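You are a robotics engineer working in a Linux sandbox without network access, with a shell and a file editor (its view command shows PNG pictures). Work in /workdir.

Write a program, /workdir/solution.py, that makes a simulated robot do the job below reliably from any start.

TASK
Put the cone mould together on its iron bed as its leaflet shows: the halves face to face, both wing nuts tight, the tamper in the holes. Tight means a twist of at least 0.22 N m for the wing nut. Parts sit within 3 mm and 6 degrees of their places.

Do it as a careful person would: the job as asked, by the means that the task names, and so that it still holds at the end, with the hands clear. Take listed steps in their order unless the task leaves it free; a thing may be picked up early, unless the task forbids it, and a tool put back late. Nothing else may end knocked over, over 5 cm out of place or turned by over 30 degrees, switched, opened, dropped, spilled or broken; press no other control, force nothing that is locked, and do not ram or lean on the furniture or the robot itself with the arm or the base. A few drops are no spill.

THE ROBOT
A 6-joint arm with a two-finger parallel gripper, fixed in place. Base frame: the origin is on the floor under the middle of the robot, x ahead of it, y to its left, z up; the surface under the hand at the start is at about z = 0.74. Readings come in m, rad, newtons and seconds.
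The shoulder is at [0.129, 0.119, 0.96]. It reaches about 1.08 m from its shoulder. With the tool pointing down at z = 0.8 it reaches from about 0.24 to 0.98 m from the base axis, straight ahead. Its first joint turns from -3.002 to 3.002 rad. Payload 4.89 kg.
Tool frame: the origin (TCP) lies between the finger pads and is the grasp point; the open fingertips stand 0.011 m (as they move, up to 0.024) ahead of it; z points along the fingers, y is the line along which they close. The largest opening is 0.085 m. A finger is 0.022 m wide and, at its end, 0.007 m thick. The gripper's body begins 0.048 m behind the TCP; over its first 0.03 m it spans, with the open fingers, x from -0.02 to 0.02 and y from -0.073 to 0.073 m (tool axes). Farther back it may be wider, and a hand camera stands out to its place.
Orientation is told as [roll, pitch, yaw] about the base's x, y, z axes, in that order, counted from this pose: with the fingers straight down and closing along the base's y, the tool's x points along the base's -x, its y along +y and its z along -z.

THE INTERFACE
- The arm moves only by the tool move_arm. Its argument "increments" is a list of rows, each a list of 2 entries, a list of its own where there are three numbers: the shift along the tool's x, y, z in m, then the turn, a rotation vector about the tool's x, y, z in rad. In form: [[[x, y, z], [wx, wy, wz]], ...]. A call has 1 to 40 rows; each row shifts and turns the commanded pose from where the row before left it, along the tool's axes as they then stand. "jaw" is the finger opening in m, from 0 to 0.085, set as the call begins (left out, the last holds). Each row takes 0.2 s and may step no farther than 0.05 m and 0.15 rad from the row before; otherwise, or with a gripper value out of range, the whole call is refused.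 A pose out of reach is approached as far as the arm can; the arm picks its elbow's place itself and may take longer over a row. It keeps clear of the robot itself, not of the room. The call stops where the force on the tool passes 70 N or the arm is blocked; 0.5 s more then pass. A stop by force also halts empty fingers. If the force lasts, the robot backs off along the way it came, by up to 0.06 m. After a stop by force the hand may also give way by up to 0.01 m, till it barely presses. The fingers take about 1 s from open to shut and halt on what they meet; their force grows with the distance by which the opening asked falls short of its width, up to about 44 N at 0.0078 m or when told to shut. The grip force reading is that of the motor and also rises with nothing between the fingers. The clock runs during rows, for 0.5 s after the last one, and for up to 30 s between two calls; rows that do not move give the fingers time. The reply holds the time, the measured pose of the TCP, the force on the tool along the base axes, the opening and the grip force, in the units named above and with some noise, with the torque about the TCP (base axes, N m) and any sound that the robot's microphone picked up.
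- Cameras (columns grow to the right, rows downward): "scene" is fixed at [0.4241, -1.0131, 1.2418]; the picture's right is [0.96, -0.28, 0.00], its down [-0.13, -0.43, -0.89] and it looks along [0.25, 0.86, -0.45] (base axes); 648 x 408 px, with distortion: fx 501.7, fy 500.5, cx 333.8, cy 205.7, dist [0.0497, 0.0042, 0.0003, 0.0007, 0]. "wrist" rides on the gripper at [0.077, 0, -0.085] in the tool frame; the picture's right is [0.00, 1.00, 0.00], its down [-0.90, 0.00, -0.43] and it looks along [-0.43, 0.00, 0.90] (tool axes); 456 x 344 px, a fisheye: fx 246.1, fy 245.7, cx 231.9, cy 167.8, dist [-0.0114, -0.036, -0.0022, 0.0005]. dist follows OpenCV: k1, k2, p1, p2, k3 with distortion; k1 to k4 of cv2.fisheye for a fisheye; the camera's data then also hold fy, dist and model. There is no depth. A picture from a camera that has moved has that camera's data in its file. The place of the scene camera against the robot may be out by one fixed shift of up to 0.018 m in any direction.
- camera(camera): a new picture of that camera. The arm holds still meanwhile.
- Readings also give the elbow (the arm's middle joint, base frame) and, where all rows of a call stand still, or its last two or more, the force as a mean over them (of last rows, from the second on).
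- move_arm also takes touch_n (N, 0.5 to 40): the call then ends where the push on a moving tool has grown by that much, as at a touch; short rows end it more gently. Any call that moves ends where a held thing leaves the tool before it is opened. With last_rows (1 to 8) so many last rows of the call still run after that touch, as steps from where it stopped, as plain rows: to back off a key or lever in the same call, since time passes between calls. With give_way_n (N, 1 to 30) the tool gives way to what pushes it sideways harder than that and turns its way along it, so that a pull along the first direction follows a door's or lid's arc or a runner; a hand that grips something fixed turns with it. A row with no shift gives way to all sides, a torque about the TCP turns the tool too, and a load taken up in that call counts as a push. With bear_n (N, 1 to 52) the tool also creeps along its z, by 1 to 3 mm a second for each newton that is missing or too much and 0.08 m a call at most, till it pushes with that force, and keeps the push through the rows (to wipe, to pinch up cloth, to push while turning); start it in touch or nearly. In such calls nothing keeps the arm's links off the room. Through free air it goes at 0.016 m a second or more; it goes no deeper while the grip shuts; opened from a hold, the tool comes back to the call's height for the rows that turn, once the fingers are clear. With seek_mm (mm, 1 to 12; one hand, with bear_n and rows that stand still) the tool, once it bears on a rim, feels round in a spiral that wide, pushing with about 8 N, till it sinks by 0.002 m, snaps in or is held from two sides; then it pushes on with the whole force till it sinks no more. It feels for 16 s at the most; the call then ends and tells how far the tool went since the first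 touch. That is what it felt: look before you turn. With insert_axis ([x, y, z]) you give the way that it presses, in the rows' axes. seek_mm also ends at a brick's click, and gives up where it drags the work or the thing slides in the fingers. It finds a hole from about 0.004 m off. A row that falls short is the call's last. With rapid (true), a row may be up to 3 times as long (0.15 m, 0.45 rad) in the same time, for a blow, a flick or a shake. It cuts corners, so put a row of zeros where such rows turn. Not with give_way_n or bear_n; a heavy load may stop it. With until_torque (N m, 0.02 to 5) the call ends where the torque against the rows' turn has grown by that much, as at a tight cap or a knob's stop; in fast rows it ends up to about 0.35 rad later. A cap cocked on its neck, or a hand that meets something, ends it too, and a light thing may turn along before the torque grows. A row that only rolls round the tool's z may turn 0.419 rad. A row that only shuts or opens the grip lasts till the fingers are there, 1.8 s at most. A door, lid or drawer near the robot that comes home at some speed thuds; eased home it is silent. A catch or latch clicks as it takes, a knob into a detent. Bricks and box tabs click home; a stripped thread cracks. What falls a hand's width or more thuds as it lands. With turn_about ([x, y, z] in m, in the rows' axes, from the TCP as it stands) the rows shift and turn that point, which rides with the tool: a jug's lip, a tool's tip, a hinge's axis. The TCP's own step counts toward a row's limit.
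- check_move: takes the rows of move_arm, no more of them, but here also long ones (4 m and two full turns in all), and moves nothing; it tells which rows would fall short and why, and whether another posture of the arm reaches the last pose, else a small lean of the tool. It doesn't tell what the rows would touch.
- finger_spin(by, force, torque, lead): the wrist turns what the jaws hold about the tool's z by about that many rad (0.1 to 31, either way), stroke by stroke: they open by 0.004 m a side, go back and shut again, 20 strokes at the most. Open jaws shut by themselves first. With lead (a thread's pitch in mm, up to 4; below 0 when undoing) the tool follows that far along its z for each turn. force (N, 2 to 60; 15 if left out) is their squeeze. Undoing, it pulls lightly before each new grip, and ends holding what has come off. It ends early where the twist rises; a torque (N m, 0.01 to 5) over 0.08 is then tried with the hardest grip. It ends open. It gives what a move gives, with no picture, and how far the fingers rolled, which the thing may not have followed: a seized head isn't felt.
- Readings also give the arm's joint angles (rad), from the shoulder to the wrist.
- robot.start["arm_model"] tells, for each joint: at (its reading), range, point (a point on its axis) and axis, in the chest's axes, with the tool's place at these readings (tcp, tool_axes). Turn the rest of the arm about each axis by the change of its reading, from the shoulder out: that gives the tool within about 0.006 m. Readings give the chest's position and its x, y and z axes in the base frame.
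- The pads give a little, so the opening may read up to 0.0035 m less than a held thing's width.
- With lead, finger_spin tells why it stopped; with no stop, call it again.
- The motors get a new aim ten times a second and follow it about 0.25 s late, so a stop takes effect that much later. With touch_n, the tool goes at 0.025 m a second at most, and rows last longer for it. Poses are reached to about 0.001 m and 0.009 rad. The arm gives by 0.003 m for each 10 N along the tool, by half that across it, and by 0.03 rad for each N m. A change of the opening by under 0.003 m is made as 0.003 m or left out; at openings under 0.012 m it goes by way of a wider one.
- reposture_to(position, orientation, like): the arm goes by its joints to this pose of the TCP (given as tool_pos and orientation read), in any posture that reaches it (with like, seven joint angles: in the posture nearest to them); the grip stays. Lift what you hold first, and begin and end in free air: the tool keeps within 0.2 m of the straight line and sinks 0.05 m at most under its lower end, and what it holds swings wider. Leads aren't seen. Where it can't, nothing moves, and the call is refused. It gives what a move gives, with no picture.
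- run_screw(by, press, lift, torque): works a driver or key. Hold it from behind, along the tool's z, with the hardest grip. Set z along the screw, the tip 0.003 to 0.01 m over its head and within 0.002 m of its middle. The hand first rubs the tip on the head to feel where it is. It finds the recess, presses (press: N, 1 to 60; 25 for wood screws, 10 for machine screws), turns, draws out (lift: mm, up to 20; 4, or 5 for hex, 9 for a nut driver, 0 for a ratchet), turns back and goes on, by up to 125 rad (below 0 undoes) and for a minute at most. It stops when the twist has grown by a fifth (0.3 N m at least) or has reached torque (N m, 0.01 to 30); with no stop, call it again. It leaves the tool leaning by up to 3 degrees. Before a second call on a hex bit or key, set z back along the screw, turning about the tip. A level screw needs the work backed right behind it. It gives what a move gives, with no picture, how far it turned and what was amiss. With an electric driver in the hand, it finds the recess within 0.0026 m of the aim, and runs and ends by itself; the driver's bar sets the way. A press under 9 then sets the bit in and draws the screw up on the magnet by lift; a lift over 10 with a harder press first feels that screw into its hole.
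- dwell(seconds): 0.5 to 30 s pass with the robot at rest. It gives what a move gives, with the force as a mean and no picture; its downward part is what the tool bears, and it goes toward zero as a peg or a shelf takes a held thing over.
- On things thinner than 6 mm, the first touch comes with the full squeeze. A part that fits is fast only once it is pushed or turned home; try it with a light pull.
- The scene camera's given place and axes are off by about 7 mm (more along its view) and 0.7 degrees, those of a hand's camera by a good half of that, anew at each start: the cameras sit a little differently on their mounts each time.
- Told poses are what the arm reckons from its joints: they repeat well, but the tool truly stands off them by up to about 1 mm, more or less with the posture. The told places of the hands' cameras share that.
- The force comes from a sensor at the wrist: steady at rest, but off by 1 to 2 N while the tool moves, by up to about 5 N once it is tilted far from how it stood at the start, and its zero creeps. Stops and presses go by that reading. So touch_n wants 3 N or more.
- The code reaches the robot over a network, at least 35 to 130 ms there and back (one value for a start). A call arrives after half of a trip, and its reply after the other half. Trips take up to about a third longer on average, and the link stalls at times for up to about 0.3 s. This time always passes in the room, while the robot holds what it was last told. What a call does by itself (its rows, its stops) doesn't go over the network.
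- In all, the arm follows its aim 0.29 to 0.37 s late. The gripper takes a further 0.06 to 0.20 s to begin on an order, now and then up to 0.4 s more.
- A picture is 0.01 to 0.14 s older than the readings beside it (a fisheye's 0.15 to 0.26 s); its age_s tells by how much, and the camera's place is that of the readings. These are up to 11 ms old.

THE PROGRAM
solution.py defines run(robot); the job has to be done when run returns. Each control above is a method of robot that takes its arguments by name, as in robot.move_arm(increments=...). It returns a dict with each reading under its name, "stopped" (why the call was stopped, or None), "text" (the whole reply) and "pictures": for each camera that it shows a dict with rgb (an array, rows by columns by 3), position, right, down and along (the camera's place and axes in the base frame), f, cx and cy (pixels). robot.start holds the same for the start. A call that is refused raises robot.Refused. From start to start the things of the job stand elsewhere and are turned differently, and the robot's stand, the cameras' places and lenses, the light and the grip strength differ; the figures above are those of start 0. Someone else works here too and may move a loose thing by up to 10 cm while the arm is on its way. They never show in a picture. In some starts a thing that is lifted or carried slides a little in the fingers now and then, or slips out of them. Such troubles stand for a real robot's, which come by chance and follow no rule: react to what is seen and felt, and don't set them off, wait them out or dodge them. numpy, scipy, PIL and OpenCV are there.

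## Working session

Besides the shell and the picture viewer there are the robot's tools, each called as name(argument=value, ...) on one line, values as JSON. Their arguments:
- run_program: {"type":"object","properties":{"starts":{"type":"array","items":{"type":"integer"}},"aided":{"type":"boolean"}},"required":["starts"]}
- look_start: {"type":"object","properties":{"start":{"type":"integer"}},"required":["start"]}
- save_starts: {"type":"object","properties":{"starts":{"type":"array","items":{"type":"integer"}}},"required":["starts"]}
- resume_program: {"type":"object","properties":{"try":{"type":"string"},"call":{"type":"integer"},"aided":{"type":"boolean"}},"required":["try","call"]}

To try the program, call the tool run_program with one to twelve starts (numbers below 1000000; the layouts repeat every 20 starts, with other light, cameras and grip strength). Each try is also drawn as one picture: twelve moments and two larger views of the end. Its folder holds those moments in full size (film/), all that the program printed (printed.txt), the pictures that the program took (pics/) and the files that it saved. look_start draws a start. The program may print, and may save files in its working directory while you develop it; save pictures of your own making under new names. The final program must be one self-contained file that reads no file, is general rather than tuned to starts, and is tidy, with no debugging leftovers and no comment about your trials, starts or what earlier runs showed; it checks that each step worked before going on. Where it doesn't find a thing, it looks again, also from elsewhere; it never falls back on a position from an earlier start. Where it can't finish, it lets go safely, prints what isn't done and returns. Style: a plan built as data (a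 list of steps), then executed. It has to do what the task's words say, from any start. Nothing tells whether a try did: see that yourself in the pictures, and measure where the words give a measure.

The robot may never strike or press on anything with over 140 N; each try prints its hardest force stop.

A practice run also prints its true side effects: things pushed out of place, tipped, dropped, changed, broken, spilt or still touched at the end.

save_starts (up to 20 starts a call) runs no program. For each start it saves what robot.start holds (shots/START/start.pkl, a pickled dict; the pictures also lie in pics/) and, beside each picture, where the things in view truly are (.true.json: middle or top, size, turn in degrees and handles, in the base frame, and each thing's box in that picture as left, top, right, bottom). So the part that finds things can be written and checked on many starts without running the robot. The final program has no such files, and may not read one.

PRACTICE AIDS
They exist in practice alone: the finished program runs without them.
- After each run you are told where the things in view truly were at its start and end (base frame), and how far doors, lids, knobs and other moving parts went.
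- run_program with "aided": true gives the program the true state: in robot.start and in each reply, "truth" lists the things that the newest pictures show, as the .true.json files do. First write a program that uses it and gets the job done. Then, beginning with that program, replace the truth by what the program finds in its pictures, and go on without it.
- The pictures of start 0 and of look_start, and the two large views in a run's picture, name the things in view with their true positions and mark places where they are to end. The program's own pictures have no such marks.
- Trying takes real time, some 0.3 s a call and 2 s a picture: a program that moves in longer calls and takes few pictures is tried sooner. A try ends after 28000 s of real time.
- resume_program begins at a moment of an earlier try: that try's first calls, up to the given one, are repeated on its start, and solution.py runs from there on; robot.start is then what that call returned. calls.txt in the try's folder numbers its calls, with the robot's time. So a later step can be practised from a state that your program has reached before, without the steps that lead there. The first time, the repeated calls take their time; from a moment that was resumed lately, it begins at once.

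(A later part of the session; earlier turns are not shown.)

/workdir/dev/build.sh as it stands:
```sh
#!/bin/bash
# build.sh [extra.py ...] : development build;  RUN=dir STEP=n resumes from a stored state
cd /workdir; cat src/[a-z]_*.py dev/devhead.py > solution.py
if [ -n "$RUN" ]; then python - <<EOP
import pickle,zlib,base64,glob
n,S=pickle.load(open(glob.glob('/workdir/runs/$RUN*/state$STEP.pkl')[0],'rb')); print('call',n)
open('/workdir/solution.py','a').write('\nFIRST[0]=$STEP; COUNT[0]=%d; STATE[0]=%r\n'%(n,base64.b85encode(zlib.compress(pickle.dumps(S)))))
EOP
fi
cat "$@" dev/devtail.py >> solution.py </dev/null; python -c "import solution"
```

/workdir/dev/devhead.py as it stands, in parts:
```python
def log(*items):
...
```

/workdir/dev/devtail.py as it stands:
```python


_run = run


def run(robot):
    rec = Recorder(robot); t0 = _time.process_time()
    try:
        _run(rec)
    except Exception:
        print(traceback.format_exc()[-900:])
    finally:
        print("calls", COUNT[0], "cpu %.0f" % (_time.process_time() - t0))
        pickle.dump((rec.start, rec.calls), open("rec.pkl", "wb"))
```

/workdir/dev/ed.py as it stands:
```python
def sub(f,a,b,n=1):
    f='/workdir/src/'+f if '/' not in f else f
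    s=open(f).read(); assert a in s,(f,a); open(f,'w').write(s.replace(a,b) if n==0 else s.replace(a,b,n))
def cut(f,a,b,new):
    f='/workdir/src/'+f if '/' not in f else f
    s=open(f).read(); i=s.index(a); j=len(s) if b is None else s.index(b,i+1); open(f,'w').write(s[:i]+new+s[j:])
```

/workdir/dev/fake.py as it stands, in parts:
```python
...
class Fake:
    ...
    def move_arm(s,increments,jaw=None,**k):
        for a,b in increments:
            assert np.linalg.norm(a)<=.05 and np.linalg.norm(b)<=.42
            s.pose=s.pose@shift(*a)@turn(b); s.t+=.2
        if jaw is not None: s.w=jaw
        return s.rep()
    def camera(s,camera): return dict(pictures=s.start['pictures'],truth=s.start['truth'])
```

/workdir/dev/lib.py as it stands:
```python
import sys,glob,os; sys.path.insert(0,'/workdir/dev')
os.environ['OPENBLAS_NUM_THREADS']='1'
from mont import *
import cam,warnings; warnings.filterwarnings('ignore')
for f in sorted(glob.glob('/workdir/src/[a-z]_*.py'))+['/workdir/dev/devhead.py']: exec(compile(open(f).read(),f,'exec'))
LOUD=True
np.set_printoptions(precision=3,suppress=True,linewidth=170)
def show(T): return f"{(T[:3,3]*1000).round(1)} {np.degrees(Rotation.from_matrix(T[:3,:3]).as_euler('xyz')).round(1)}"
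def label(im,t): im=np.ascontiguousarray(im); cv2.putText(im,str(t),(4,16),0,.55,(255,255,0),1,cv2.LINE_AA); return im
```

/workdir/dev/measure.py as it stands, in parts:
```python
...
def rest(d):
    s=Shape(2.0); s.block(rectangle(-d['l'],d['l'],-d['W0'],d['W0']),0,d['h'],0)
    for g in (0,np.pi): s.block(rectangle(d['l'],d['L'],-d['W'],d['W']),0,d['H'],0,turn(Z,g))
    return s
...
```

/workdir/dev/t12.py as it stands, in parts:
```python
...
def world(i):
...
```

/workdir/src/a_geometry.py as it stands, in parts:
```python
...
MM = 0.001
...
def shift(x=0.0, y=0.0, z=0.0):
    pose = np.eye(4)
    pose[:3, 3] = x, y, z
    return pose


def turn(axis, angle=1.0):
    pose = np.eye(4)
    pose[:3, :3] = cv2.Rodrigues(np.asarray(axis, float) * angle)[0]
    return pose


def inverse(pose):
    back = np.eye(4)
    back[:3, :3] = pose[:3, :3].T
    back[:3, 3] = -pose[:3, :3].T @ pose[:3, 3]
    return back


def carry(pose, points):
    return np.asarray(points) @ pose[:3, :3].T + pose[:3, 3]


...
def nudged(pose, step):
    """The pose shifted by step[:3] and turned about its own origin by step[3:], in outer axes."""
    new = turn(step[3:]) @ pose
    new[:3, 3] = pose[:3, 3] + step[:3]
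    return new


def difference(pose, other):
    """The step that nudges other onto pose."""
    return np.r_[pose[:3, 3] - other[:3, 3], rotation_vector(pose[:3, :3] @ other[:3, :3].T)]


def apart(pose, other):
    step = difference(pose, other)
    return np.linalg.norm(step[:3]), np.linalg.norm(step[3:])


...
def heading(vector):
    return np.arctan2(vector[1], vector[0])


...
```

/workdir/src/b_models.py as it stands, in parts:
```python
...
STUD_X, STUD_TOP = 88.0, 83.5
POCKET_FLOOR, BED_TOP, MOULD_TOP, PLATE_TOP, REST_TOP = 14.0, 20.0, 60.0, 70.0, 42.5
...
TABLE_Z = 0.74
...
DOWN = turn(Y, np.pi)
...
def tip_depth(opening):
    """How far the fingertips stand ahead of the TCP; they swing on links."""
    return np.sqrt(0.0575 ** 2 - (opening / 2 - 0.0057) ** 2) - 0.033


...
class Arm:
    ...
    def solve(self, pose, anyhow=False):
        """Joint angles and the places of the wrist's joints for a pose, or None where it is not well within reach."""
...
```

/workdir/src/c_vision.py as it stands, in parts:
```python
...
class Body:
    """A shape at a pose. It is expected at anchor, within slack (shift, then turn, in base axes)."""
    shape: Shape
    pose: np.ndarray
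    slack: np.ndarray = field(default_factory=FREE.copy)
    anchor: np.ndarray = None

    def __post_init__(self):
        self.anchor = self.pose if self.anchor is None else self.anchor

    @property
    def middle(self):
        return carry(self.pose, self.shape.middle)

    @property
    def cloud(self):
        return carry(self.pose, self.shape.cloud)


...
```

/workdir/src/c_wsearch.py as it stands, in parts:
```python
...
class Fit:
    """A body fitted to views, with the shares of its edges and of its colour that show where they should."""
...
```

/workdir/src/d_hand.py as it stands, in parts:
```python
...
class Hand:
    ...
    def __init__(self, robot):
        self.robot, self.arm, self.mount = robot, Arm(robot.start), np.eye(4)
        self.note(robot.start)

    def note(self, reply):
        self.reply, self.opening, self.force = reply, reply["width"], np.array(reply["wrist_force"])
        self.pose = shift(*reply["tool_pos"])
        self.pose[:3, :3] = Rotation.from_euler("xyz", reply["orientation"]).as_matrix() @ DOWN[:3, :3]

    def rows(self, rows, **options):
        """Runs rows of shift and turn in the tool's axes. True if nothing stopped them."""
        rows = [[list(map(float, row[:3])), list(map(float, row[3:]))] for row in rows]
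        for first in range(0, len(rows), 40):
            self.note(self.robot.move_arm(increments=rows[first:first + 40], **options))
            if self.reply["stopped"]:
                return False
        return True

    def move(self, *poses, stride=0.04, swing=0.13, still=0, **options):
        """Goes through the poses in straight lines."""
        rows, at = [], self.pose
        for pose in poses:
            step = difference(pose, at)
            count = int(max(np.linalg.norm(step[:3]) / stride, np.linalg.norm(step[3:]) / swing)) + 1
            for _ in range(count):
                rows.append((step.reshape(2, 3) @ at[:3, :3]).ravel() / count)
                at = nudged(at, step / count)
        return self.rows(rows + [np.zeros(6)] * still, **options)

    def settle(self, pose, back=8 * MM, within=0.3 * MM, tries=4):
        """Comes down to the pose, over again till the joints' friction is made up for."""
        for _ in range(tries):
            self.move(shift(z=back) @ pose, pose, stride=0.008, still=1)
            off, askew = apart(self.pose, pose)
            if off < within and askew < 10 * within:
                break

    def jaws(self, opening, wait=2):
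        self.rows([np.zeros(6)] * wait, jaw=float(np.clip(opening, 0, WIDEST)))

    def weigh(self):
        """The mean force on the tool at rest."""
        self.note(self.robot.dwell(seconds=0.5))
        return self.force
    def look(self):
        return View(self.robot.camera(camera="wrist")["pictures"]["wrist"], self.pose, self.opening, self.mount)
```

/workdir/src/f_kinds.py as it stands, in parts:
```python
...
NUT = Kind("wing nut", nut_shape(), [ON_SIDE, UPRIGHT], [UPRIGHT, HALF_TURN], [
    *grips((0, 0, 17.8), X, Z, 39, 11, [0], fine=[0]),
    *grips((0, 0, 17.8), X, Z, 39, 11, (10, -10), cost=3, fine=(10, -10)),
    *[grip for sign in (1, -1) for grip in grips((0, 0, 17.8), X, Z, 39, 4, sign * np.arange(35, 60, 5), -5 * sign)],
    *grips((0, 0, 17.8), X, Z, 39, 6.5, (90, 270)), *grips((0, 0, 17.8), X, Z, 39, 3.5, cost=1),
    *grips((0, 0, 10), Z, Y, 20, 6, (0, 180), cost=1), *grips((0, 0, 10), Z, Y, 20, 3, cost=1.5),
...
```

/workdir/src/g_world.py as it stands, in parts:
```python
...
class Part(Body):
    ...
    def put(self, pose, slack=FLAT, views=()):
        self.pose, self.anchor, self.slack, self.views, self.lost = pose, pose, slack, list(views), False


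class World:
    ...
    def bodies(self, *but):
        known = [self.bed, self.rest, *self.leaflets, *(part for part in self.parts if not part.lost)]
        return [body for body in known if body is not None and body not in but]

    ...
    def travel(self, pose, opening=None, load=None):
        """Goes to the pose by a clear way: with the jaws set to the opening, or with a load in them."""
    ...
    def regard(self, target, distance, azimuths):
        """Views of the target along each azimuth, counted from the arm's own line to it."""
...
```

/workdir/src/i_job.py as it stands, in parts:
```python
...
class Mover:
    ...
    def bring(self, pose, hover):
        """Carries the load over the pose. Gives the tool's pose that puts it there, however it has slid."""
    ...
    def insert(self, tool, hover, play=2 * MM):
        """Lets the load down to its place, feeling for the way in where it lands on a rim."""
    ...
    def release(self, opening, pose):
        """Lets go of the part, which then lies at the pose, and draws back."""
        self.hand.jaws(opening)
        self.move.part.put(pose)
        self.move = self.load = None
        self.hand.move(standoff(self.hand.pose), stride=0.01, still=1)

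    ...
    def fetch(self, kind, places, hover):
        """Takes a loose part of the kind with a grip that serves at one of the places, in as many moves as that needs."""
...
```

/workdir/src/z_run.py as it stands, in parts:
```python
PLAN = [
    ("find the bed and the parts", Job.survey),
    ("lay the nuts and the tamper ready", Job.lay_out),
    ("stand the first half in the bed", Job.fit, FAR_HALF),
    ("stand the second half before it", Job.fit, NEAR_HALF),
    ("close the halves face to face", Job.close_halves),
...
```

```bash
cd /workdir; cat dev/x4.py dev/x5.py dev/x6.py | head -220; tail -30 runs/017_start0/log.txt; ls runs/017_start0 runs/017_start0/film
```

```text
def roll(h,angle,step=.3,lead=0.0,**k):
    n=int(abs(angle)/step)+1
    return h.rows([[0,0,lead*angle/n/2/np.pi,0,0,angle/n]]*n,**k)
def run(robot):
    h,W=restore(robot); bed=W['bed'][0]; allb=sum(W.values(),[])
    W['plate'][0].pose=bed.pose@shift(0,0,.060); b=W['nut'][0]; b.pose=b.anchor=shift(.639,-.420,.7397)@turn(Z,np.radians(89)); b.slack=FLAT
    gs=[tipgrip((0,0,.0178),0,f,0,.011,.039) for f in (0,1)]
    g=min(gs,key=lambda g:abs(h.arm.solve(b.pose@g)[0][5])); T=b.pose@g
    goto(h,shift(z=.03)@T,.85); v=snap(h,'over'); print(refine({b:[v]},allb).values(),show(b.pose)); T=b.pose@g
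    h.settle(T,.015); h.jaws(0,1); say(h,'shut'); held=inverse(h.pose)@b.pose
    goals=[bed.pose@shift(-.088,0,.0835)@turn(Z,a) for a in np.arange(24)*np.pi/12]
    goal=min(goals,key=lambda G:abs(h.arm.solve(G@g)[0][5]+2.4) if h.arm.solve(G@g) else 9)
    goto(h,shift(z=.012)@goal@g,.9); v=snap(h,'hover')
    hb=Body(b.shape,held,np.array([.003,.0005,.003,.05,.05,.05])); print(refine({hb:[in_hand(v)]}).values(),difference(hb.pose,held)*1000)
    b.pose=h.pose@hb.pose; old=bed.pose; bed.anchor=old; print(refine({bed:[v]},allb,(2,1.5,1,1,.7)).values(),difference(bed.pose,old)*1000)
    goal=bed.pose@inverse(old)@goal; T=goal@inverse(hb.pose)
    h.settle(shift(z=.003)@T); say(h,'settled'); snap(h,'settled'); print(h.weigh())
    h.move(shift(z=-.012)@h.pose,stride=.002,touch_n=4); say(h,'touch'); print(difference(h.pose,T)*1000,h.weigh()); snap(h,'touch'); snap(h,'touch',1)
    for i in range(5):
        roll(h,1.0,.2,bear_n=4); say(h,'roll'); print(difference(h.pose,T)[:3]*1000,h.reply['joint angles'][-1])
    snap(h,'rolled')
    h.rows([[0,0,-.001,0,0,0]]*4,touch_n=5); say(h,'pull'); print(difference(h.pose,T)[:3]*1000,h.weigh()); snap(h,'pull')
    store(h,W)
def roll(h,angle,step=.3,lead=0.0,**k):
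    n=int(abs(angle)/step)+1
    return h.rows([[0,0,lead*angle/n/2/np.pi,0,0,angle/n]]*n,**k)
def upright(h,p):
    return shift(*p)@turn(Z,heading(-h.pose[:3,0]))@DOWN
def run(robot):
    h,W=restore(robot); stud=np.array([.7752,-.4281]); z=.8476
    h.jaws(.05,1); h.move(upright(h,[*stud,z]))
    for i in range(22):
        roll(h,-np.pi,.4); h.move(upright(h,[*stud,z]),still=1); h.jaws(0,1); say(h,'shut'); yaw=heading(h.pose[:3,0])
        ok=roll(h,np.pi,.25,.00125,until_torque=.25); say(h,'turned'); z-=.000625
        if i%4==0: snap(h,'turned')
        if not ok:
            h.weigh(); say(h,'rest')
            for tq in (.3,.3,.45,.6,.8):
                roll(h,.6,.03,until_torque=tq); say(h,'tq %s'%tq); h.weigh(); say(h,'  rest')
                h.jaws(.05,1); say(h,'  open'); snap(h,'tight'); h.jaws(0,1); say(h,'  shut')
            break
        h.jaws(.05,1)
    h.jaws(.05,1); h.move(shift(z=.06)@h.pose,still=2); snap(h,'end'); snap(h,'end',1)
def roll(h,angle,step=.3,lead=0.0,**k):
    n=int(abs(angle)/step)+1
    return h.rows([[0,0,lead*angle/n/2/np.pi,0,0,angle/n]]*n,**k)
def upright(h,p):
    return shift(*p)@turn(Z,heading(-h.pose[:3,0]))@DOWN
def run(robot):
    h,W=restore(robot); stud=np.array([.7752,-.4281]); z=.8405; total=0
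    for i in range(6):
        h.jaws(.05,1); roll(h,-np.pi,.4); h.move(upright(h,[*stud,z]),still=1); h.jaws(0,1); say(h,'shut'); z-=.000625
        for k in range(10):
            roll(h,np.pi/10,.08,.00125); total+=np.pi/10; moving=h.reply['wrist_torque'][2]; h.weigh(); print('%.2f'%total,moving,h.reply['wrist_torque'],h.force,h.opening,h.reply['orientation'][2],h.reply['text'].split('\n')[-1] if 'hear' in h.reply['text'] or 'sound' in h.reply['text'] else '')
            if abs(moving)>.7: break
        snap(h,'s%d'%i,1)
        if abs(moving)>.7: break
    h.jaws(.05,1); snap(h,'open'); h.move(shift(z=.06)@h.pose,still=2); snap(h,'end'); snap(h,'end',1)
110 sight 0.53 0.90 [0.05 0.01 0.70] w 47.90
114 settled [-0.07 0.12 0.50 2.00 2.00 -3.75]
115 lowered [0.03 -0.28 -0.10 2.00 2.00 -3.75] [0.10 0.70 0.80] stopped in row 24: the force on the tool changed by as much as was asked; the commanded pose now lies on the row's line, as far along as the tool got
121 confirm end clamp 0.58 0.94 [-0.11 -0.57 -0.48 -5.37 9.61 -4.57]
121 == 6 slide the halves up to it t 250.20
129 shoved [0.31 -0.05 47.50] [-0.49 -0.15 47.40] [-2.40 18.30 2.40] None
131 == 7 put on the second end clamp t 275.70
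131 FETCH end clamp 1.01 (854.6 -431.2 774.9|-180.0 15.0 -177.7) -> (774.9 -257.1 794.9|180.0 15.0 90.1)
133 track end clamp 0.23 0.00 -23.31 [6.59 -0.07 -0.00 -0.00 0.00 -37.92] [60.42 86.70]
133 MISHAP the end clamp is not where it was
140 search end clamp [0.76 0.88 True (844.7 -519.4 740.0|-0.0 -0.0 -171.0)]
140 search pin tamper [0.44 0.61 False (740.4 -568.0 773.0|-45.8 11.4 -11.4)]
140 FETCH end clamp 1.01 (849.8 -518.6 774.9|-180.0 -15.0 9.0) -> (774.9 -257.1 794.9|-180.0 -15.0 -89.9)
142 track end clamp 0.86 0.93 99.73 [0.12 -0.40 -0.00 -0.00 0.00 2.79] [99.63 0.00]
142 vanished pin tamper 3.01 85.00
146 shut 47.90 47.60 43.50 [-0.20 -0.55 0.46 -5.06 0.99 7.30] [-0.60 -0.60 -0.40]
147 sight 0.64 0.90 [-0.52 0.05 -6.60] w 47.90
151 sight 0.58 0.93 [-0.00 0.08 2.24] w 47.90
155 settled [0.38 0.89 -0.40 -1.98 -1.94 1.17]
156 lowered [0.18 -0.51 0.00 -1.98 -0.00 0.66] [0.00 0.10 0.50] stopped in row 24: the force on the tool changed by as much as was asked; the commanded pose now lies on the row's line, as far along as the tool got
162 confirm end clamp 0.70 0.97 [0.17 0.28 -0.31 9.49 13.53 -0.48]
162 == 8 put on the filling plate t 360.50
162 FETCH filling plate 0.88 (571.4 -449.6 763.9|180.0 0.0 98.7) -> (775.1 -339.9 823.9|-180.0 -0.0 -89.9)
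164 track filling plate 0.83 0.99 211.48 [-0.29 0.19 -0.00 -0.00 -0.00 0.45] [211.05 0.00]
168 shut 42.00 41.80 42.50 [0.42 0.57 0.80 -1.67 -2.28 -0.17] [-0.50 0.20 0.20]
169 sight 0.73 0.00 [-0.01 0.15 -4.38] w 42.00
173 sight 0.64 0.00 [-0.02 -0.04 -3.95] w 42.00
177 settled [0.05 -0.41 -0.01 2.00 0.01 5.66]
178 lowered [-0.35 -0.21 -0.31 -6.00 2.00 -3.35] [0.20 0.30 -1.10] stopped in row 10: the force on the tool changed by as much as was asked; the commanded pose now lies on the row's line, as far along as the tool got
184 confirm filling plate 0.77 0.97 [-0.44 0.14 -1.03 44.55 4.03 -0.44]
runs/017_start0:
calls.txt
film
film.png
log.txt
pics
printed.txt
rec.pkl
solution.py
state0.pkl
state1.pkl
state2.pkl
state3.pkl
state4.pkl
state5.pkl
state6.pkl
state7.pkl
state8.pkl
state9.pkl

runs/017_start0/film:
00_0s.png
01_15s.png
02_41s.png
03_78s.png
04_101s.png
05_125s.png
06_157s.png
07_191s.png
08_229s.png
09_270s.png
10_357s.png
11_409s.png
```

View /workdir/start0/pics/000_scene.png

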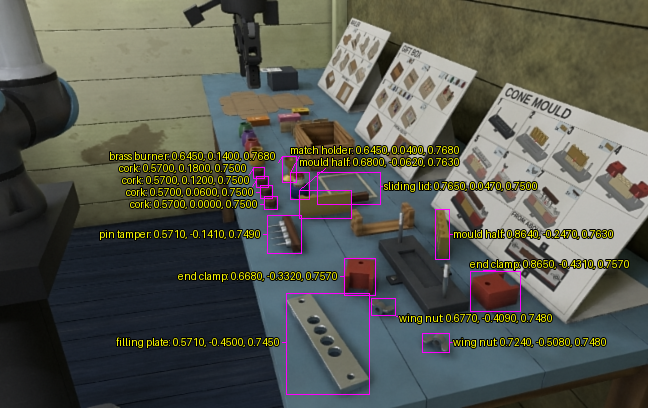

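View /workdir/runs/017_start0/film/11_409s.png

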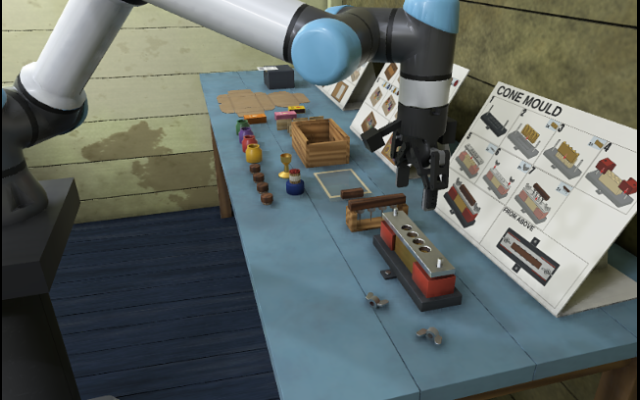

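```bash
cd /workdir; cat dev/t18.py; cat dev/mont.py | head -30; cat runs/017_start0/log.txt | head -100 | cut -c1-220
```

```text
from lib import *
import pickle
start,calls=pickle.load(open(glob.glob('/workdir/runs/%s*/rec.pkl'%sys.argv[1])[0],'rb'))
def P(r):
    T=shift(*r['tool_pos']); T[:3,:3]=Rotation.from_euler('xyz',r['orientation']).as_matrix()@DOWN[:3,:3]; return T
C=P(start); A=Arm(start); lo,hi=map(int,sys.argv[2].split('-'))
for n,(name,args,r) in enumerate(calls,1):
    if name!='move_arm': continue
    C0=C
    for a,b in args['increments']: C=C@shift(*a)@turn(b)
    M=P(r)
    if r['stopped']: d=unit((C-C0)[:3,3]); C=shift(*(d*((M-C)[:3,3]@d)))@C
    if lo<=n<=hi:
        q=np.array(r['joint angles'])[[0,1,3,4,5,6]]
        print(n,len(args['increments']),'step',((C-C0)[:3,3]*1000).round(1),'e',(difference(M,C)*1000).round(1),'dq',((A.solve(M,True)[0]-A.solve(C,True)[0])*1000).round(1),'S' if r['stopped'] else '')
import cv2, numpy as np, pickle
def load(run):
    import glob
    return pickle.load(open(glob.glob(f'/workdir/runs/{run:03d}_*/log.pkl')[0],'rb'))
def pic(r): return list(r['pictures'].values())[0]
def grid(ims,n,path):
    ims=list(ims)
    while len(ims)%n: ims.append(np.zeros_like(ims[0]))
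    cv2.imwrite(path,np.vstack([np.hstack(ims[j:j+n]) for j in range(0,len(ims),n)])[...,::-1])
def crop(im,c,w,h,s):
    M=np.array([[s,0,s*(w/2-c[0])],[0,s,s*(h/2-c[1])]],float)
    return cv2.warpAffine(im,M,(int(w*s),int(h*s)),flags=cv2.INTER_CUBIC)
0 == 0 find the bed and the parts t 0.00
7 bed 0.69 0.88 (775.2 -339.9 740.0|0.0 -0.0 -90.0)
15 calibrated [0.62 0.90] (775.1 -339.9 740.0|0.0 -0.0 -89.9) [-0.61 1.15 0.58 -2.50 0.97 -1.53]
25 search mould half [0.81 0.92 True (680.0 -54.4 740.0|-0.0 0.0 178.4)]
25 search mould half [0.70 0.93 True (856.5 -243.8 740.0|0.0 0.0 -112.4)]
25 search end clamp [0.75 0.92 True (674.0 -318.2 740.0|-0.0 -0.0 66.2)]
25 search end clamp [0.72 0.92 True (849.4 -431.4 740.0|0.0 0.0 -177.7)]
25 search filling plate [0.89 0.99 True (571.4 -449.6 740.0|-0.0 0.0 98.7)]
25 search pin tamper [0.64 0.86 True (579.0 -141.4 748.6|90.0 0.0 88.2)]
25 search wing nut [0.58 0.98 True (733.5 -502.1 747.9|90.0 -0.0 -53.3)]
25 search wing nut [0.68 0.98 True (668.6 -415.6 747.9|90.0 0.0 125.3)]
25 == 1 lay the nuts and the tamper ready t 41.50
25 STAGE pin tamper 14.16 (559.9 -140.8 767.3|-180.0 -20.0 178.2) -> (775.0 -184.8 782.7|-180.0 35.0 -89.8)
27 track pin tamper 0.57 0.92 71.71 [-0.07 0.11 0.00 0.00 -0.00 -0.92] [71.97 0.01]
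31 shut 28.40 28.20 43.80 [0.07 0.37 -0.00 6.51 -2.27 0.53] [1.40 1.40 0.30]
32 sight 0.45 0.82 [0.23 -0.19 -39.04] w 28.40
35 sight 0.49 0.58 [-0.33 0.21 44.36] w 28.40
37 lowered [-0.50 0.17 0.05 3.10 -5.71 -1.85] [-0.10 -0.30 0.10] stopped in row 7: the force on the tool changed by as much as was asked; the commanded pose now lies on the row's line, as far along as the tool got
39 == 2 stand the first half in the bed t 84.70
39 FETCH mould half 0.89 (679.8 -62.4 788.5|180.0 0.0 178.4) -> (783.1 -339.2 802.5|-180.0 -0.0 -89.9)
41 track mould half 0.68 0.92 70.73 [-0.19 0.46 -0.00 0.00 0.00 4.96] [70.72 0.00]
45 shut 16.00 16.00 44.10 [0.29 0.39 0.15 -0.12 -5.00 0.13] [0.60 -0.30 0.30]
46 sight 0.61 0.90 [-0.42 0.58 -3.76] w 16.00
49 sight 0.69 0.86 [0.22 -0.42 3.33] w 16.00
53 settled [-0.15 0.69 0.40 -2.99 -3.01 0.65]
54 lowered [-0.05 -0.81 1.90 5.01 -4.99 2.62] [-0.40 -0.10 -5.80] stopped in row 5: the force on the tool changed by as much as was asked; the commanded pose now lies on the row's line, as far along as the tool got
60 confirm mould half 0.68 0.78 [1.25 0.73 -0.34 -6.09 -0.98 -0.27]
60 == 3 stand the second half before it t 128.40
60 FETCH mould half 2.04 (863.9 -246.9 788.5|-180.0 0.0 -112.4) -> (747.6 -339.2 808.5|180.0 0.0 90.1)
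62 track mould half 0.81 0.92 97.95 [0.29 -0.41 -0.00 0.00 -0.00 -2.63] [98.09 0.00]
66 shut 16.00 16.00 43.90 [-0.60 -0.67 0.45 -0.84 -7.23 1.23] [0.20 -0.30 0.50]
67 sight 0.56 0.90 [-0.24 0.20 -1.89] w 16.00
70 sight 0.51 0.78 [-0.31 0.41 -5.94] w 16.00
74 settled [0.65 -0.12 0.10 2.00 2.01 4.25]
75 lowered [-0.45 0.38 0.20 -0.01 -7.00 -6.74] [-0.30 -0.70 -4.50] stopped in row 5: the force on the tool changed by as much as was asked; the commanded pose now lies on the row's line, as far along as the tool got
81 confirm mould half 0.93 0.88 [0.17 -0.09 -0.28 2.99 -0.52 -5.09]
81 == 4 close the halves face to face t 164.50
94 halves 32.00
100 confirm mould half 0.86 0.68 [0.52 0.35 -0.02 20.01 -3.35 1.46]
100 confirm mould half 0.88 0.74 [1.30 -0.91 -0.20 -17.73 -2.82 0.54]
100 == 5 put on the first end clamp t 207.00
100 FETCH end clamp 0.87 (669.9 -327.3 775.6|-180.0 0.0 -113.8) -> (775.2 -417.9 795.6|180.0 0.0 90.1)
102 track end clamp 0.67 0.91 71.01 [-0.12 -0.16 -0.00 0.00 -0.00 -2.62] [70.89 0.00]
102 vanished pin tamper 0.00 37.00
106 shut 47.90 47.60 43.10 [0.42 -0.04 0.13 -2.64 -1.01 -0.76] [-1.20 -0.20 0.80]
107 sight 0.54 0.90 [-0.44 0.82 -0.48] w 47.90
110 sight 0.53 0.90 [0.05 0.01 0.70] w 47.90
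114 settled [-0.07 0.12 0.50 2.00 2.00 -3.75]
115 lowered [0.03 -0.28 -0.10 2.00 2.00 -3.75] [0.10 0.70 0.80] stopped in row 24: the force on the tool changed by as much as was asked; the commanded pose now lies on the row's line, as far along as the tool got
121 confirm end clamp 0.58 0.94 [-0.11 -0.57 -0.48 -5.37 9.61 -4.57]
121 == 6 slide the halves up to it t 250.20
129 shoved [0.31 -0.05 47.50] [-0.49 -0.15 47.40] [-2.40 18.30 2.40] None
131 == 7 put on the second end clamp t 275.70
131 FETCH end clamp 1.01 (854.6 -431.2 774.9|-180.0 15.0 -177.7) -> (774.9 -257.1 794.9|180.0 15.0 90.1)
133 track end clamp 0.23 0.00 -23.31 [6.59 -0.07 -0.00 -0.00 0.00 -37.92] [60.42 86.70]
133 MISHAP the end clamp is not where it was
140 search end clamp [0.76 0.88 True (844.7 -519.4 740.0|-0.0 -0.0 -171.0)]
140 search pin tamper [0.44 0.61 False (740.4 -568.0 773.0|-45.8 11.4 -11.4)]
140 FETCH end clamp 1.01 (849.8 -518.6 774.9|-180.0 -15.0 9.0) -> (774.9 -257.1 794.9|-180.0 -15.0 -89.9)
142 track end clamp 0.86 0.93 99.73 [0.12 -0.40 -0.00 -0.00 0.00 2.79] [99.63 0.00]
142 vanished pin tamper 3.01 85.00
146 shut 47.90 47.60 43.50 [-0.20 -0.55 0.46 -5.06 0.99 7.30] [-0.60 -0.60 -0.40]
147 sight 0.64 0.90 [-0.52 0.05 -6.60] w 47.90
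151 sight 0.58 0.93 [-0.00 0.08 2.24] w 47.90
155 settled [0.38 0.89 -0.40 -1.98 -1.94 1.17]
156 lowered [0.18 -0.51 0.00 -1.98 -0.00 0.66] [0.00 0.10 0.50] stopped in row 24: the force on the tool changed by as much as was asked; the commanded pose now lies on the row's line, as far along as the tool got
162 confirm end clamp 0.70 0.97 [0.17 0.28 -0.31 9.49 13.53 -0.48]
162 == 8 put on the filling plate t 360.50
162 FETCH filling plate 0.88 (571.4 -449.6 763.9|180.0 0.0 98.7) -> (775.1 -339.9 823.9|-180.0 -0.0 -89.9)
164 track filling plate 0.83 0.99 211.48 [-0.29 0.19 -0.00 -0.00 -0.00 0.45] [211.05 0.00]
168 shut 42.00 41.80 42.50 [0.42 0.57 0.80 -1.67 -2.28 -0.17] [-0.50 0.20 0.20]
169 sight 0.73 0.00 [-0.01 0.15 -4.38] w 42.00
173 sight 0.64 0.00 [-0.02 -0.04 -3.95] w 42.00
177 settled [0.05 -0.41 -0.01 2.00 0.01 5.66]
178 lowered [-0.35 -0.21 -0.31 -6.00 2.00 -3.35] [0.20 0.30 -1.10] stopped in row 10: the force on the tool changed by as much as was asked; the commanded pose now lies on the row's line, as far along as the tool got
184 confirm filling plate 0.77 0.97 [-0.44 0.14 -1.03 44.55 4.03 -0.44]
```

```bash
cd /workdir/dev; python t18.py 017 48-56; python t18.py 017 150-158; python t18.py 017 170-180; python t18.py 017 82-96
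```

```text
48 26 step [ 102.5 -277.8   17.2] e [ 0.2  0.7 -0.6  0.  -3.8 -4.7] dq [ 0.2 -1.4  5.2  6.9 -2.2  4.9] 
50 4 step [ 1.2  0.7 -8.4] e [ 0.5  0.5  0.1  1.   1.2 -4. ] dq [ 0.9  1.2 -3.2 -3.6 -0.2  4.9] 
51 4 step [-0.3  0.2 -0.7] e [ 0.2  0.4  0.3 -2.  -1.8 -3.4] dq [ 0.8 -1.5  2.8  3.8  0.6  4.1] 
52 4 step [ 0.3  0.1 -0.2] e [ 0.4  0.7  0.  -2.   3.2 -3.7] dq [ 2.1  1.2 -2.9 -3.2  3.4  5.8] 
53 5 step [-0.2 -0.3  0.3] e [ 0.3  1.4  0.4 -5.   0.2 -3. ] dq [ 3.  -2.1  3.6  4.2  4.2  6. ] 
54 5 step [ 0.1 -0.3 -7.1] e [ 0.3  0.2 -0.   0.  -4.8 -0.4] dq [-0.4 -1.6  4.3  6.5 -2.8  0. ] S
55 2 step [0. 0. 0.] e [ 0.5  0.9  1.1  0.  -4.8 -0.4] dq [ 0.5 -3.2  4.2  4.9 -2.8  0.9] 
56 4 step [-0.  -0.2 25. ] e [-0.3  1.6  0.7  0.  -4.8 -2.4] dq [ 0.6 -5.2  9.1  7.8 -2.8  3. ] 
150 4 step [  0.1   0.1 -30. ] e [ 0.5  0.8 -0.4  2.8  1.1  3.8] dq [ 0.5  1.2 -1.9 -2.2 -2.4 -3.1] 
152 4 step [-0.2 -0.8 -8.6] e [ 0.   0.3 -0.4  0.9 -0.8  4. ] dq [-0.2 -0.3  2.   3.  -1.6 -4.1] 
153 5 step [ 0.5  0.6 -0. ] e [ 0.2  0.1 -0.6  0.9  5.9  4.8] dq [ 0.7  2.7 -4.7 -6.7  1.3 -4.4] 
154 5 step [-0.2  0.1  0.2] e [ 0.2 -0.2 -0.3 -1.1  4.   6. ] dq [ 0.6  1.7 -2.5 -2.6  2.1 -5.9] 
155 4 step [ 0.   0.3 -0.3] e [ 0.5  0.7 -0.7 -3.1  2.1  7.1] dq [ 2.1  1.6 -0.   2.3  3.1 -5.5] 
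156 24 step [ -0.2  -0.6 -66.3] e [ 0.6 -0.  -0.  -5.1  2.1  7.8] dq [ 1.8  1.2 -0.9  2.3  4.7 -6.8] S
157 2 step [0. 0. 0.] e [ 0.6 -0.  -0.  -5.1  2.1  7.8] dq [ 1.8  1.2 -0.9  2.3  4.7 -6.8] 
158 4 step [-0.   6.4 24.2] e [ 0.6  0.  -0.8 -5.1  2.1  7.8] dq [ 1.9  2.3 -0.5  3.7  4.8 -6.7] 
170 3 step [-0. -0. 15.] e [ 0.8 -1.3  0.6 -2.7  3.   0.9] dq [ 1.2  2.  -5.7 -3.4  4.   0.3] 
171 40 step [168.1  89.1  80.2] e [ 0.8 -0.1 -0.5 -5.3  5.4  7.9] dq [ 3.   3.5 -5.4 -2.9  7.5 -5. ] 
172 10 step [35.4 18.8  0.2] e [ 0.4  0.1 -0.1 -1.7  3.   6.6] dq [ 1.3  1.9 -3.8 -3.4  3.1 -5.3] 
174 4 step [ 0.6 -1.  -8.3] e [ 0.6 -0.2  0.3 -0.7  3.  12.3] dq [  0.9   2.5  -6.3  -5.9   2.3 -11.3] 
175 4 step [-0.2  0.3 -0.4] e [ 0.6 -0.5 -0.2  0.3  3.   8.9] dq [ 0.3  3.4 -6.7 -6.   1.5 -8.6] 
176 5 step [0.1 0.3 0.5] e [ 0.9 -0.1  0.1  1.3  3.   5.6] dq [ 0.8  3.6 -8.  -7.6  0.6 -4.8] 
177 4 step [-0.3 -0.5 -0.3] e [ 1.  -0.5  0.1  3.3  3.  11.2] dq [ -0.1   4.5 -10.1  -9.9  -1.  -11.3] 
178 10 step [  0.    0.3 -26.2] e [ 0.5 -0.5 -0.  -2.7  5.   7.9] dq [ 1.4  3.3 -7.1 -6.3  5.1 -6.5] S
179 2 step [0. 0. 0.] e [ 0.5 -0.5  0.1 -2.7  5.   7.9] dq [ 1.4  3.2 -7.2 -6.5  5.1 -6.5] 
180 4 step [-0.1  0.  25. ] e [ 0.7 -0.5 -0.6 -2.7  5.   7.9] dq [ 1.6  4.4 -7.3 -5.5  5.1 -6.3] 
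82 16 step [ 36.5  -0.1 -41.2] e [ 0.2  0.3  0.8  0.1 -3.6  5.3] dq [-0.2 -2.3  3.1  3.6 -2.2 -5.5] 
83 11 step [  0.1   0.1 -50.7] e [0.2 0.3 0.4 0.1 1.4 5.6] dq [ 0.7  0.2 -1.9 -2.9  0.7 -4.9] 
84 5 step [0.2 0.  0.4] e [-0.3 -0.1  1.3 -1.9 -1.6  5.8] dq [-0.1 -3.   2.8  2.1  0.6 -5.9] 
85 4 step [ 0.5  0.4 -0.9] e [ 0.7  0.4  0.9 -1.9  3.4  6.1] dq [ 2.   0.9 -5.1 -5.9  3.5 -4.1] 
86 5 step [-1.  -0.5  0.4] e [ 0.1  0.1  0.8 -3.9  0.4  6.3] dq [ 1.2 -1.2  0.7  1.3  3.4 -5.1] 
87 5 step [0.6 0.3 0.2] e [ 0.1 -0.   1.1 -5.9 -2.5  6.5] dq [ 1.  -3.2  4.6  6.9  3.3 -5.5] 
88 2 step [0. 0. 0.] e [-0.2 -0.1  1.3 -3.8  7.4  6.6] dq [ 2.   0.4 -5.7 -9.2  7.5 -4.5] 
89 2 step [0. 0. 0.] e [-0.1 -0.1  1.6 -5.9  0.5  6.6] dq [ 1.3 -2.9  1.9  2.   5.  -5.2] 
90 2 step [0. 0. 0.] e [ 0.6 -0.1  0.8  1.1 -2.6  6.5] dq [-0.5 -0.5 -1.  -0.1 -2.4 -7. ] 
91 2 step [0. 0. 0.] e [ 0.3 -0.3  1.4  1.1  0.4  6.6] dq [-0.4 -0.5 -3.5 -5.  -0.7 -6.9] 
92 2 step [0. 0. 0.] e [ 0.1 -0.2  1.2  1.1  0.4  6.6] dq [-0.4 -0.7 -2.4 -4.2 -0.7 -7. ] 
93 2 step [0. 0. 0.] e [ 0.1 -0.2  1.2  1.1  0.4  6.6] dq [-0.4 -0.7 -2.4 -4.2 -0.7 -7. ] 
94 2 step [0. 0. 0.] e [-0.1 -0.2  1.2  1.1  0.4  6.6] dq [-0.5 -1.1 -1.6 -3.8 -0.7 -7.1] 
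95 2 step [0. 0. 0.] e [-0.1 -0.2  1.2  1.1  0.4  6.6] dq [-0.5 -1.1 -1.6 -3.8 -0.7 -7.1] 
96 6 step [-0.  -0.2 50. ] e [0.1 0.3 1.  1.1 0.4 6.6] dq [ 0.1 -0.7 -1.8 -3.6 -0.7 -6.4] 
```

```bash
cd /workdir/dev; python - <<'E'
from ed import *
cut('d_hand.py','    def note(self, reply):','    def jaws(','''    def note(self, reply):
        self.reply, self.opening, self.force = reply, reply["width"], np.array(reply["wrist_force"])
        self.pose = shift(*reply["tool_pos"])
        self.pose[:3, :3] = Rotation.from_euler("xyz", reply["orientation"]).as_matrix() @ DOWN[:3, :3]

    def rows(self, rows, **options):
        """Runs rows of shift and turn in the tool's axes. True if nothing stopped them."""
        for first in range(0, len(rows), 40):
            batch = [[list(map(float, row[:3])), list(map(float, row[3:]))] for row in rows[first:first + 40]]
            self.note(self.robot.move_arm(increments=batch, **options))
            for step, swing in batch:
                self.aim = self.aim @ shift(*step) @ turn(swing)
            off, askew = apart(self.aim, self.pose)
            if self.reply["stopped"] or "bear_n" in options or off > 3 * MM or askew > 0.04:
                self.aim = self.pose
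            if self.reply["stopped"]:
                return False
        return True

    def move(self, *poses, stride=0.04, swing=0.13, still=0, **options):
        """Goes through the poses in straight lines. As the joints stick at random, an error is only partly made up for."""
        rows = []
        at = self.aim = nudged(self.aim, 0.35 * difference(self.pose, self.aim))
        for pose in poses:
            step = difference(pose, at)
            count = int(max(np.linalg.norm(step[:3]) / stride, np.linalg.norm(step[3:]) / swing)) + 1
            for _ in range(count):
                rows.append((step.reshape(2, 3) @ at[:3, :3]).ravel() / count)
                at = nudged(at, step / count)
        return self.rows(rows + [np.zeros(6)] * still, **options)

    def settle(self, pose, back=5 * MM, within=0.35 * MM, tries=4):
        """Comes down to the pose, over again till the joints stick near enough to it."""
        for _ in range(tries):
            self.move(shift(z=back) @ pose, pose, stride=0.005, still=2)
            if np.linalg.norm((self.pose - pose)[:2, 3]) < within:
                break

''')
sub('d_hand.py','''        self.note(robot.start)
''','''        self.note(robot.start)
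        self.aim = self.pose
''')
E
cat > x9.py <<'E'

def truth(job, tag):
    B = inverse(job.world.bed.pose)
    log("TRUE", tag, [(t.get("name"), carry(B, t.get("middle", t.get("top"))) * 1000, t.get("turn")) for t in job.hand.robot.camera(camera="wrist").get("truth", []) if "nut" in t.get("name", "") or "plate" in t.get("name", "")])

def gauge(job, part, tag):
    W = job.world; views = W.regard(part.middle, 0.15, (-1.3, 0, 1.3)); B = inverse(W.bed.pose)
    slack = np.array([.001, .001, .01, 1e-3, 1e-3, .5])
    fit = Fit(Body(part.shape, part.pose, slack), views, W.bodies(part), 3 * MM)
    log("gauge", tag, fit.edges, fit.colour, B @ fit.body.pose); truth(job, tag); part.put(fit.body.pose)

def nuts(job):
    W, hand, mover = job.world, job.hand, job.mover; bed = W.bed.pose
    W.parts[5].put(W.rest.pose @ shift(z=REST_TOP * MM))
    seat = bed @ shift(-STUD_X * MM, 0, 0.078)
    move = mover.fetch(NUT, [seat @ turn(Z, a) for a in np.arange(6) * np.pi / 6], 0.009)
    tool = mover.bring(move.give.pose, 0.009)
    mover.insert(tool, 0.009)
    part = move.part
    mover.release(0.05, move.give.pose); part.seated = True
    gauge(job, part, "set")
    for rnd in range(3):
        frame = shift(*seat[:2, 3], TABLE_Z + 0.077 + tip_depth(0.02)) @ DOWN
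        frame = frame @ turn(Z, -hand.arm.solve(frame, True)[0][5])
        angle = heading((inverse(frame) @ part.pose)[:3, 0])
        entry = (angle + 2.8) % np.pi - 2.8
        W.travel(frame @ turn(Z, entry) @ shift(z=-0.035), 0.048)
        hand.move(frame @ turn(Z, entry), stride=0.01, still=1)
        total = 0
        for k in range(3):
            by = 2.8 - entry; n = int(by / 0.4) + 1
            ok = hand.rows([np.zeros(6)] + [np.r_[0, 0, 0, 0, 0, by / n]] * n, jaw=0.02, until_torque=0.2)
            total += by - 0.6
            log("stroke", ok, total, hand.reply["time"], hand.opening * 1000, hand.reply["wrist_torque"], hand.force, hand.reply["joint angles"][-1], (hand.pose - frame)[:3, 3] * 1000)
            if k == 0: hand.look()
            entry = 2.2 - np.pi; by = entry - 2.8; n = int(-by / 0.4) + 1
            hand.rows([np.zeros(6)] + [np.r_[0, 0, 0, 0, 0, by / n]] * n, jaw=0.048)
            log("back", hand.reply["time"], hand.opening * 1000)
        hand.move(hand.pose @ shift(z=-0.035))
        part.put(shift(z=-total / 2 / np.pi * 0.00125) @ part.pose @ turn(Z, -total)); log("expected", inverse(bed) @ part.pose)
        gauge(job, part, "turned")
PLAN.append(("nuts", nuts))
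E
cd ..; RUN=017 STEP=9 bash dev/build.sh dev/x9.py; cat shots/0/pics/*wrist.true.json 2>/dev/null | head -c 600; ls shots | head -3
```

```text
call 184
{"time_s": 0.0, "things": [{"name": "mould half", "centre": [0.864, -0.247, 0.763], "size": [0.112, 0.016, 0.046], "yaw": -113.0, "tilt": 0, "foot_top_z": [0.74, 0.786], "box": [147, 241, 202, 275]}, {"name": "end clamp", "centre": [0.668, -0.332, 0.757], "size": [0.056, 0.048, 0.034], "yaw": 66.0, "tilt": 0, "foot_top_z": [0.74, 0.774], "box": [104, 161, 141, 200]}, {"name": "mould half", "centre": [0.68, -0.062, 0.763], "size": [0.112, 0.016, 0.046], "yaw": 178.0, "tilt": 0, "foot_top_z": [0.74, 0.786], "box": [256, 156, 274, 221]}, {"name": "end clamp", "centre": [0.865, -0.431, 0.757], "si0
1
10
```

```bash
cd /workdir; python - <<'E'
s=open('dev/x9.py').read()
a=s.index('    log("TRUE"'); b=s.index('\n',a)
s=s[:a]+'''    things = job.hand.robot.camera(camera="wrist").get("truth", [])
    things = things["things"] if isinstance(things, dict) else things
    log("TRUE", tag, [(t["name"], t["centre"], t["yaw"], t["tilt"], t["foot_top_z"]) and str((t["name"], t["centre"], t["yaw"], t["tilt"], t["foot_top_z"])) for t in things if "nut" in t["name"] or "plate" in t["name"]])'''+s[b:]
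open('dev/x9.py','w').write(s)
E
RUN=017 STEP=9 bash dev/build.sh dev/x9.py
```

```text
call 184
```

resume_program(try="017_start0", call=184, aided=true)

```text
start 0: the program ran to its end; ended at 691 s after 117 calls; force stops 0; side effects: none; picture: runs/018_start0/film.png
truly, at the start (base frame, m): mould half middle [0.864, -0.247, 0.763], turned -113.0 degrees; end clamp middle [0.668, -0.332, 0.757], turned 66.0 degrees; mould half middle [0.68, -0.062, 0.763], turned 178.0 degrees; end clamp middle [0.865, -0.431, 0.757], turned -178.0 degrees; filling plate middle [0.571, -0.45, 0.745], turned -81.0 degrees; pin tamper middle [0.571, -0.141, 0.749], turned 88.0 degrees; wing nut middle [0.724, -0.508, 0.748], turned -52.0 degrees; wing nut middle [0.677, -0.409, 0.748], turned 125.0 degrees; cork middle [0.57, 0.0, 0.75], turned -90.0 degrees; match holder middle [0.645, 0.04, 0.768], turned -90.0 degrees; cork middle [0.57, 0.06, 0.75], turned -90.0 degrees; cork middle [0.57, 0.12, 0.75], turned -90.0 degrees; brass burner middle [0.645, 0.14, 0.768], turned -90.0 degrees; sliding lid middle [0.765, 0.047, 0.75], turned -90.0 degrees; cork middle [0.57, 0.18, 0.75], turned -90.0 degrees
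truly, at the end (base frame, m): mould half middle [0.767, -0.34, 0.777], turned 90.0 degrees; end clamp middle [0.775, -0.413, 0.777], turned -90.0 degrees; mould half middle [0.783, -0.34, 0.777], turned -90.0 degrees; end clamp middle [0.775, -0.268, 0.777], turned 90.0 degrees; filling plate middle [0.775, -0.34, 0.805], turned 90.0 degrees; pin tamper middle [0.775, -0.159, 0.775], turned -179.0 degrees; wing nut middle [0.775, -0.252, 0.822], turned 26.0 degrees; wing nut middle [0.596, -0.361, 0.748], turned -69.0 degrees; mould leaflet middle [1.022, -0.302, 0.873], turned -88.0 degrees; sliding lid middle [0.765, 0.047, 0.75], turned -90.0 degrees; match holder middle [0.645, 0.04, 0.768], turned -90.0 degrees; cork middle [0.57, 0.0, 0.75], turned -90.0 degrees; cork middle [0.57, 0.06, 0.75], turned -90.0 degrees; brass burner middle [0.645, 0.14, 0.768], turned -90.0 degrees; cork middle [0.57, 0.12, 0.75], turned -90.0 degrees
While trying to nuts: the wing nut is not between the pads as it should be.
The mould is put together.
calls 301 cpu 46
```

```bash
cd /workdir; cut -c1-260 runs/018_start0/log.txt
```

```text
184 == 9 nuts t 409.40
184 STAGE wing nut 11.67 (683.1 -405.3 764.2|-180.0 0.0 -144.7) -> (594.6 -382.7 764.2|180.0 0.0 45.0)
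186 track wing nut 0.60 0.92 36.51 [0.37 0.31 0.00 0.00 -0.00 23.58] [37.38 0.01]
190 shut 38.80 39.00 42.60 [0.10 0.08 0.28 -3.19 2.61 0.96] [0.00 1.10 1.50]
191 sight 0.53 0.00 [1.10 -1.11 -2.29] w 38.80
194 sight 0.60 0.00 [-1.19 1.82 4.45] w 38.80
194 slid (-1.3 -0.0 1.9|-0.0 0.3 0.0)
196 lowered [0.09 0.36 -1.90 -4.63 -5.27 -1.81] [-0.40 -0.40 1.60] stopped in row 7: the force on the tool changed by as much as was asked; the commanded pose now lies on the row's line, as far along as the tool got
198 STAGE wing nut 12.48 (587.7 -389.6 764.7|180.0 -45.0 45.0) -> (589.2 -364.2 767.6|180.0 45.0 135.0)
200 track wing nut 0.44 0.90 11.63 [-1.21 4.70 -0.00 0.00 -0.00 53.78] [12.49 0.41]
204 shut 10.40 39.00 43.40 [0.04 -1.11 0.86 1.82 -6.36 -2.13] [-1.00 -3.10 3.30]
205 MISHAP the wing nut is not between the pads as it should be
212 search wing nut [0.68 0.98 False (606.1 -357.6 747.6|85.5 -17.9 -69.7)]
212 STAGE wing nut 12.48 (711.4 -518.6 764.7|-180.0 45.0 -143.3) -> (553.3 -460.1 767.6|180.0 -45.0 45.0)
214 track wing nut 0.44 0.81 11.48 [0.02 0.81 0.00 0.00 -0.00 11.52] [11.58 0.04]
218 shut 38.80 39.00 43.40 [0.41 0.31 0.26 -1.60 5.58 8.33] [-2.60 -1.80 0.30]
219 sight 0.51 0.00 [3.81 -5.68 3.15] w 38.80
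222 sight 0.55 0.00 [0.23 0.19 29.91] w 38.80
224 lowered [-0.03 -0.40 -0.55 3.75 -0.78 -2.67] [-1.40 -1.30 1.30] stopped in row 7: the force on the tool changed by as much as was asked; the commanded pose now lies on the row's line, as far along as the tool got
226 FETCH wing nut 0.87 (565.2 -448.2 769.6|-180.0 0.0 -135.0) -> (774.9 -251.9 847.6|180.0 -0.0 30.1)
229 track wing nut 0.49 0.79 20.35 [-0.35 -0.79 0.00 -0.00 0.00 13.08] [20.55 0.02]
233 shut 38.80 39.00 44.10 [0.53 -0.30 0.88 -2.83 -0.04 -0.48] [-0.50 -0.50 1.10]
234 sight 0.49 0.00 [1.36 -2.57 -21.05] w 38.80
237 sight 0.59 0.00 [0.23 -0.97 -40.04] w 38.80
240 settled [0.12 0.07 0.30 2.23 0.14 -1.55]
241 lowered [0.32 0.27 -0.60 2.23 0.14 -1.55] [0.10 0.80 1.00] stopped in row 5: the force on the tool changed by as much as was asked; the commanded pose now lies on the row's line, as far along as the tool got
249 gauge set 0.50 0.96 (-87.9 0.4 77.0|-0.0 0.0 29.3)
250 TRUE set [('filling plate', [0.775, -0.34, 0.805], 90.0, 0, [0.8, 0.81]) ('wing nut', [0.775, -0.252, 0.828], -61.0, 0, [0.817, 0.839]) ('wing nut', [0.596, -0.361, 0.748], -69.0, 90, [0.734, 0.762])]
253 stroke True 4.80 584.20 20.40 [0.08 -0.01 0.02] [-0.20 -0.10 0.70] 2.80 [-0.12 -0.31 -0.64]
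255 back 587.70 48.50
256 stroke True 7.94 591.00 20.70 [-0.05 -0.02 0.03] [-0.30 0.70 0.30] 2.80 [-0.12 -0.31 -0.44]
257 back 594.30 48.50
258 stroke True 11.08 597.80 20.70 [-0.05 0.03 0.03] [0.10 1.20 -0.90] 2.80 [0.38 0.09 -0.44]
259 back 601.10 48.80
260 expected (-87.9 0.4 74.7|-0.0 0.0 114.3)
266 gauge turned 0.47 0.96 (-88.0 0.3 74.4|-0.0 0.0 116.3)
267 TRUE turned [('filling plate', [0.775, -0.34, 0.805], 90.0, 0, [0.8, 0.81]) ('wing nut', [0.775, -0.252, 0.826], 26.0, 0, [0.815, 0.837]) ('wing nut', [0.596, -0.361, 0.748], -69.0, 90, [0.734, 0.762])]
270 stroke True 3.18 622.00 20.70 [-0.09 0.06 0.04] [0.40 0.30 0.10] 2.80 [0.48 0.09 -0.14]
272 back 625.40 48.50
273 stroke True 6.32 628.90 20.10 [-0.03 -0.04 0.03] [-0.40 0.30 -0.20] 2.80 [0.28 -0.11 -0.14]
274 back 632.40 47.60
275 stroke True 9.46 635.70 20.10 [-0.04 -0.03 0.04] [-0.30 0.20 0.40] 2.80 [0.38 -0.11 -0.04]
276 back 639.10 47.90
277 expected (-88.0 0.3 72.5|0.0 -0.0 -65.7)
283 gauge turned 0.44 0.96 (-87.8 0.3 72.5|0.0 -0.0 -65.0)
284 TRUE turned [('filling plate', [0.775, -0.34, 0.805], 90.0, 0, [0.8, 0.81]) ('wing nut', [0.775, -0.252, 0.824], -155.0, 0, [0.813, 0.835]) ('wing nut', [0.596, -0.361, 0.748], -69.0, 90, [0.734, 0.762])]
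287 stroke True 3.15 659.90 20.40 [-0.05 0.09 0.04] [0.30 0.40 -0.10] 2.80 [0.28 0.09 -0.04]
289 back 663.40 47.90
290 stroke True 6.30 666.70 20.40 [-0.17 0.00 0.02] [-0.10 1.10 0.20] 2.80 [0.38 0.19 0.16]
291 back 670.20 48.50
292 stroke True 9.44 673.50 20.70 [0.00 0.02 0.04] [0.00 -0.10 0.50] 2.80 [0.28 0.19 -0.44]
293 back 676.90 48.50
294 expected (-87.8 0.3 70.6|-0.0 0.0 114.3)
300 gauge turned 0.36 0.96 (-87.9 0.6 70.5|-0.0 0.0 115.7)
301 TRUE turned [('filling plate', [0.775, -0.34, 0.805], 90.0, 0, [0.8, 0.81]) ('wing nut', [0.775, -0.252, 0.822], 26.0, 0, [0.811, 0.833]) ('wing nut', [0.596, -0.361, 0.748], -69.0, 90, [0.734, 0.762])]
```

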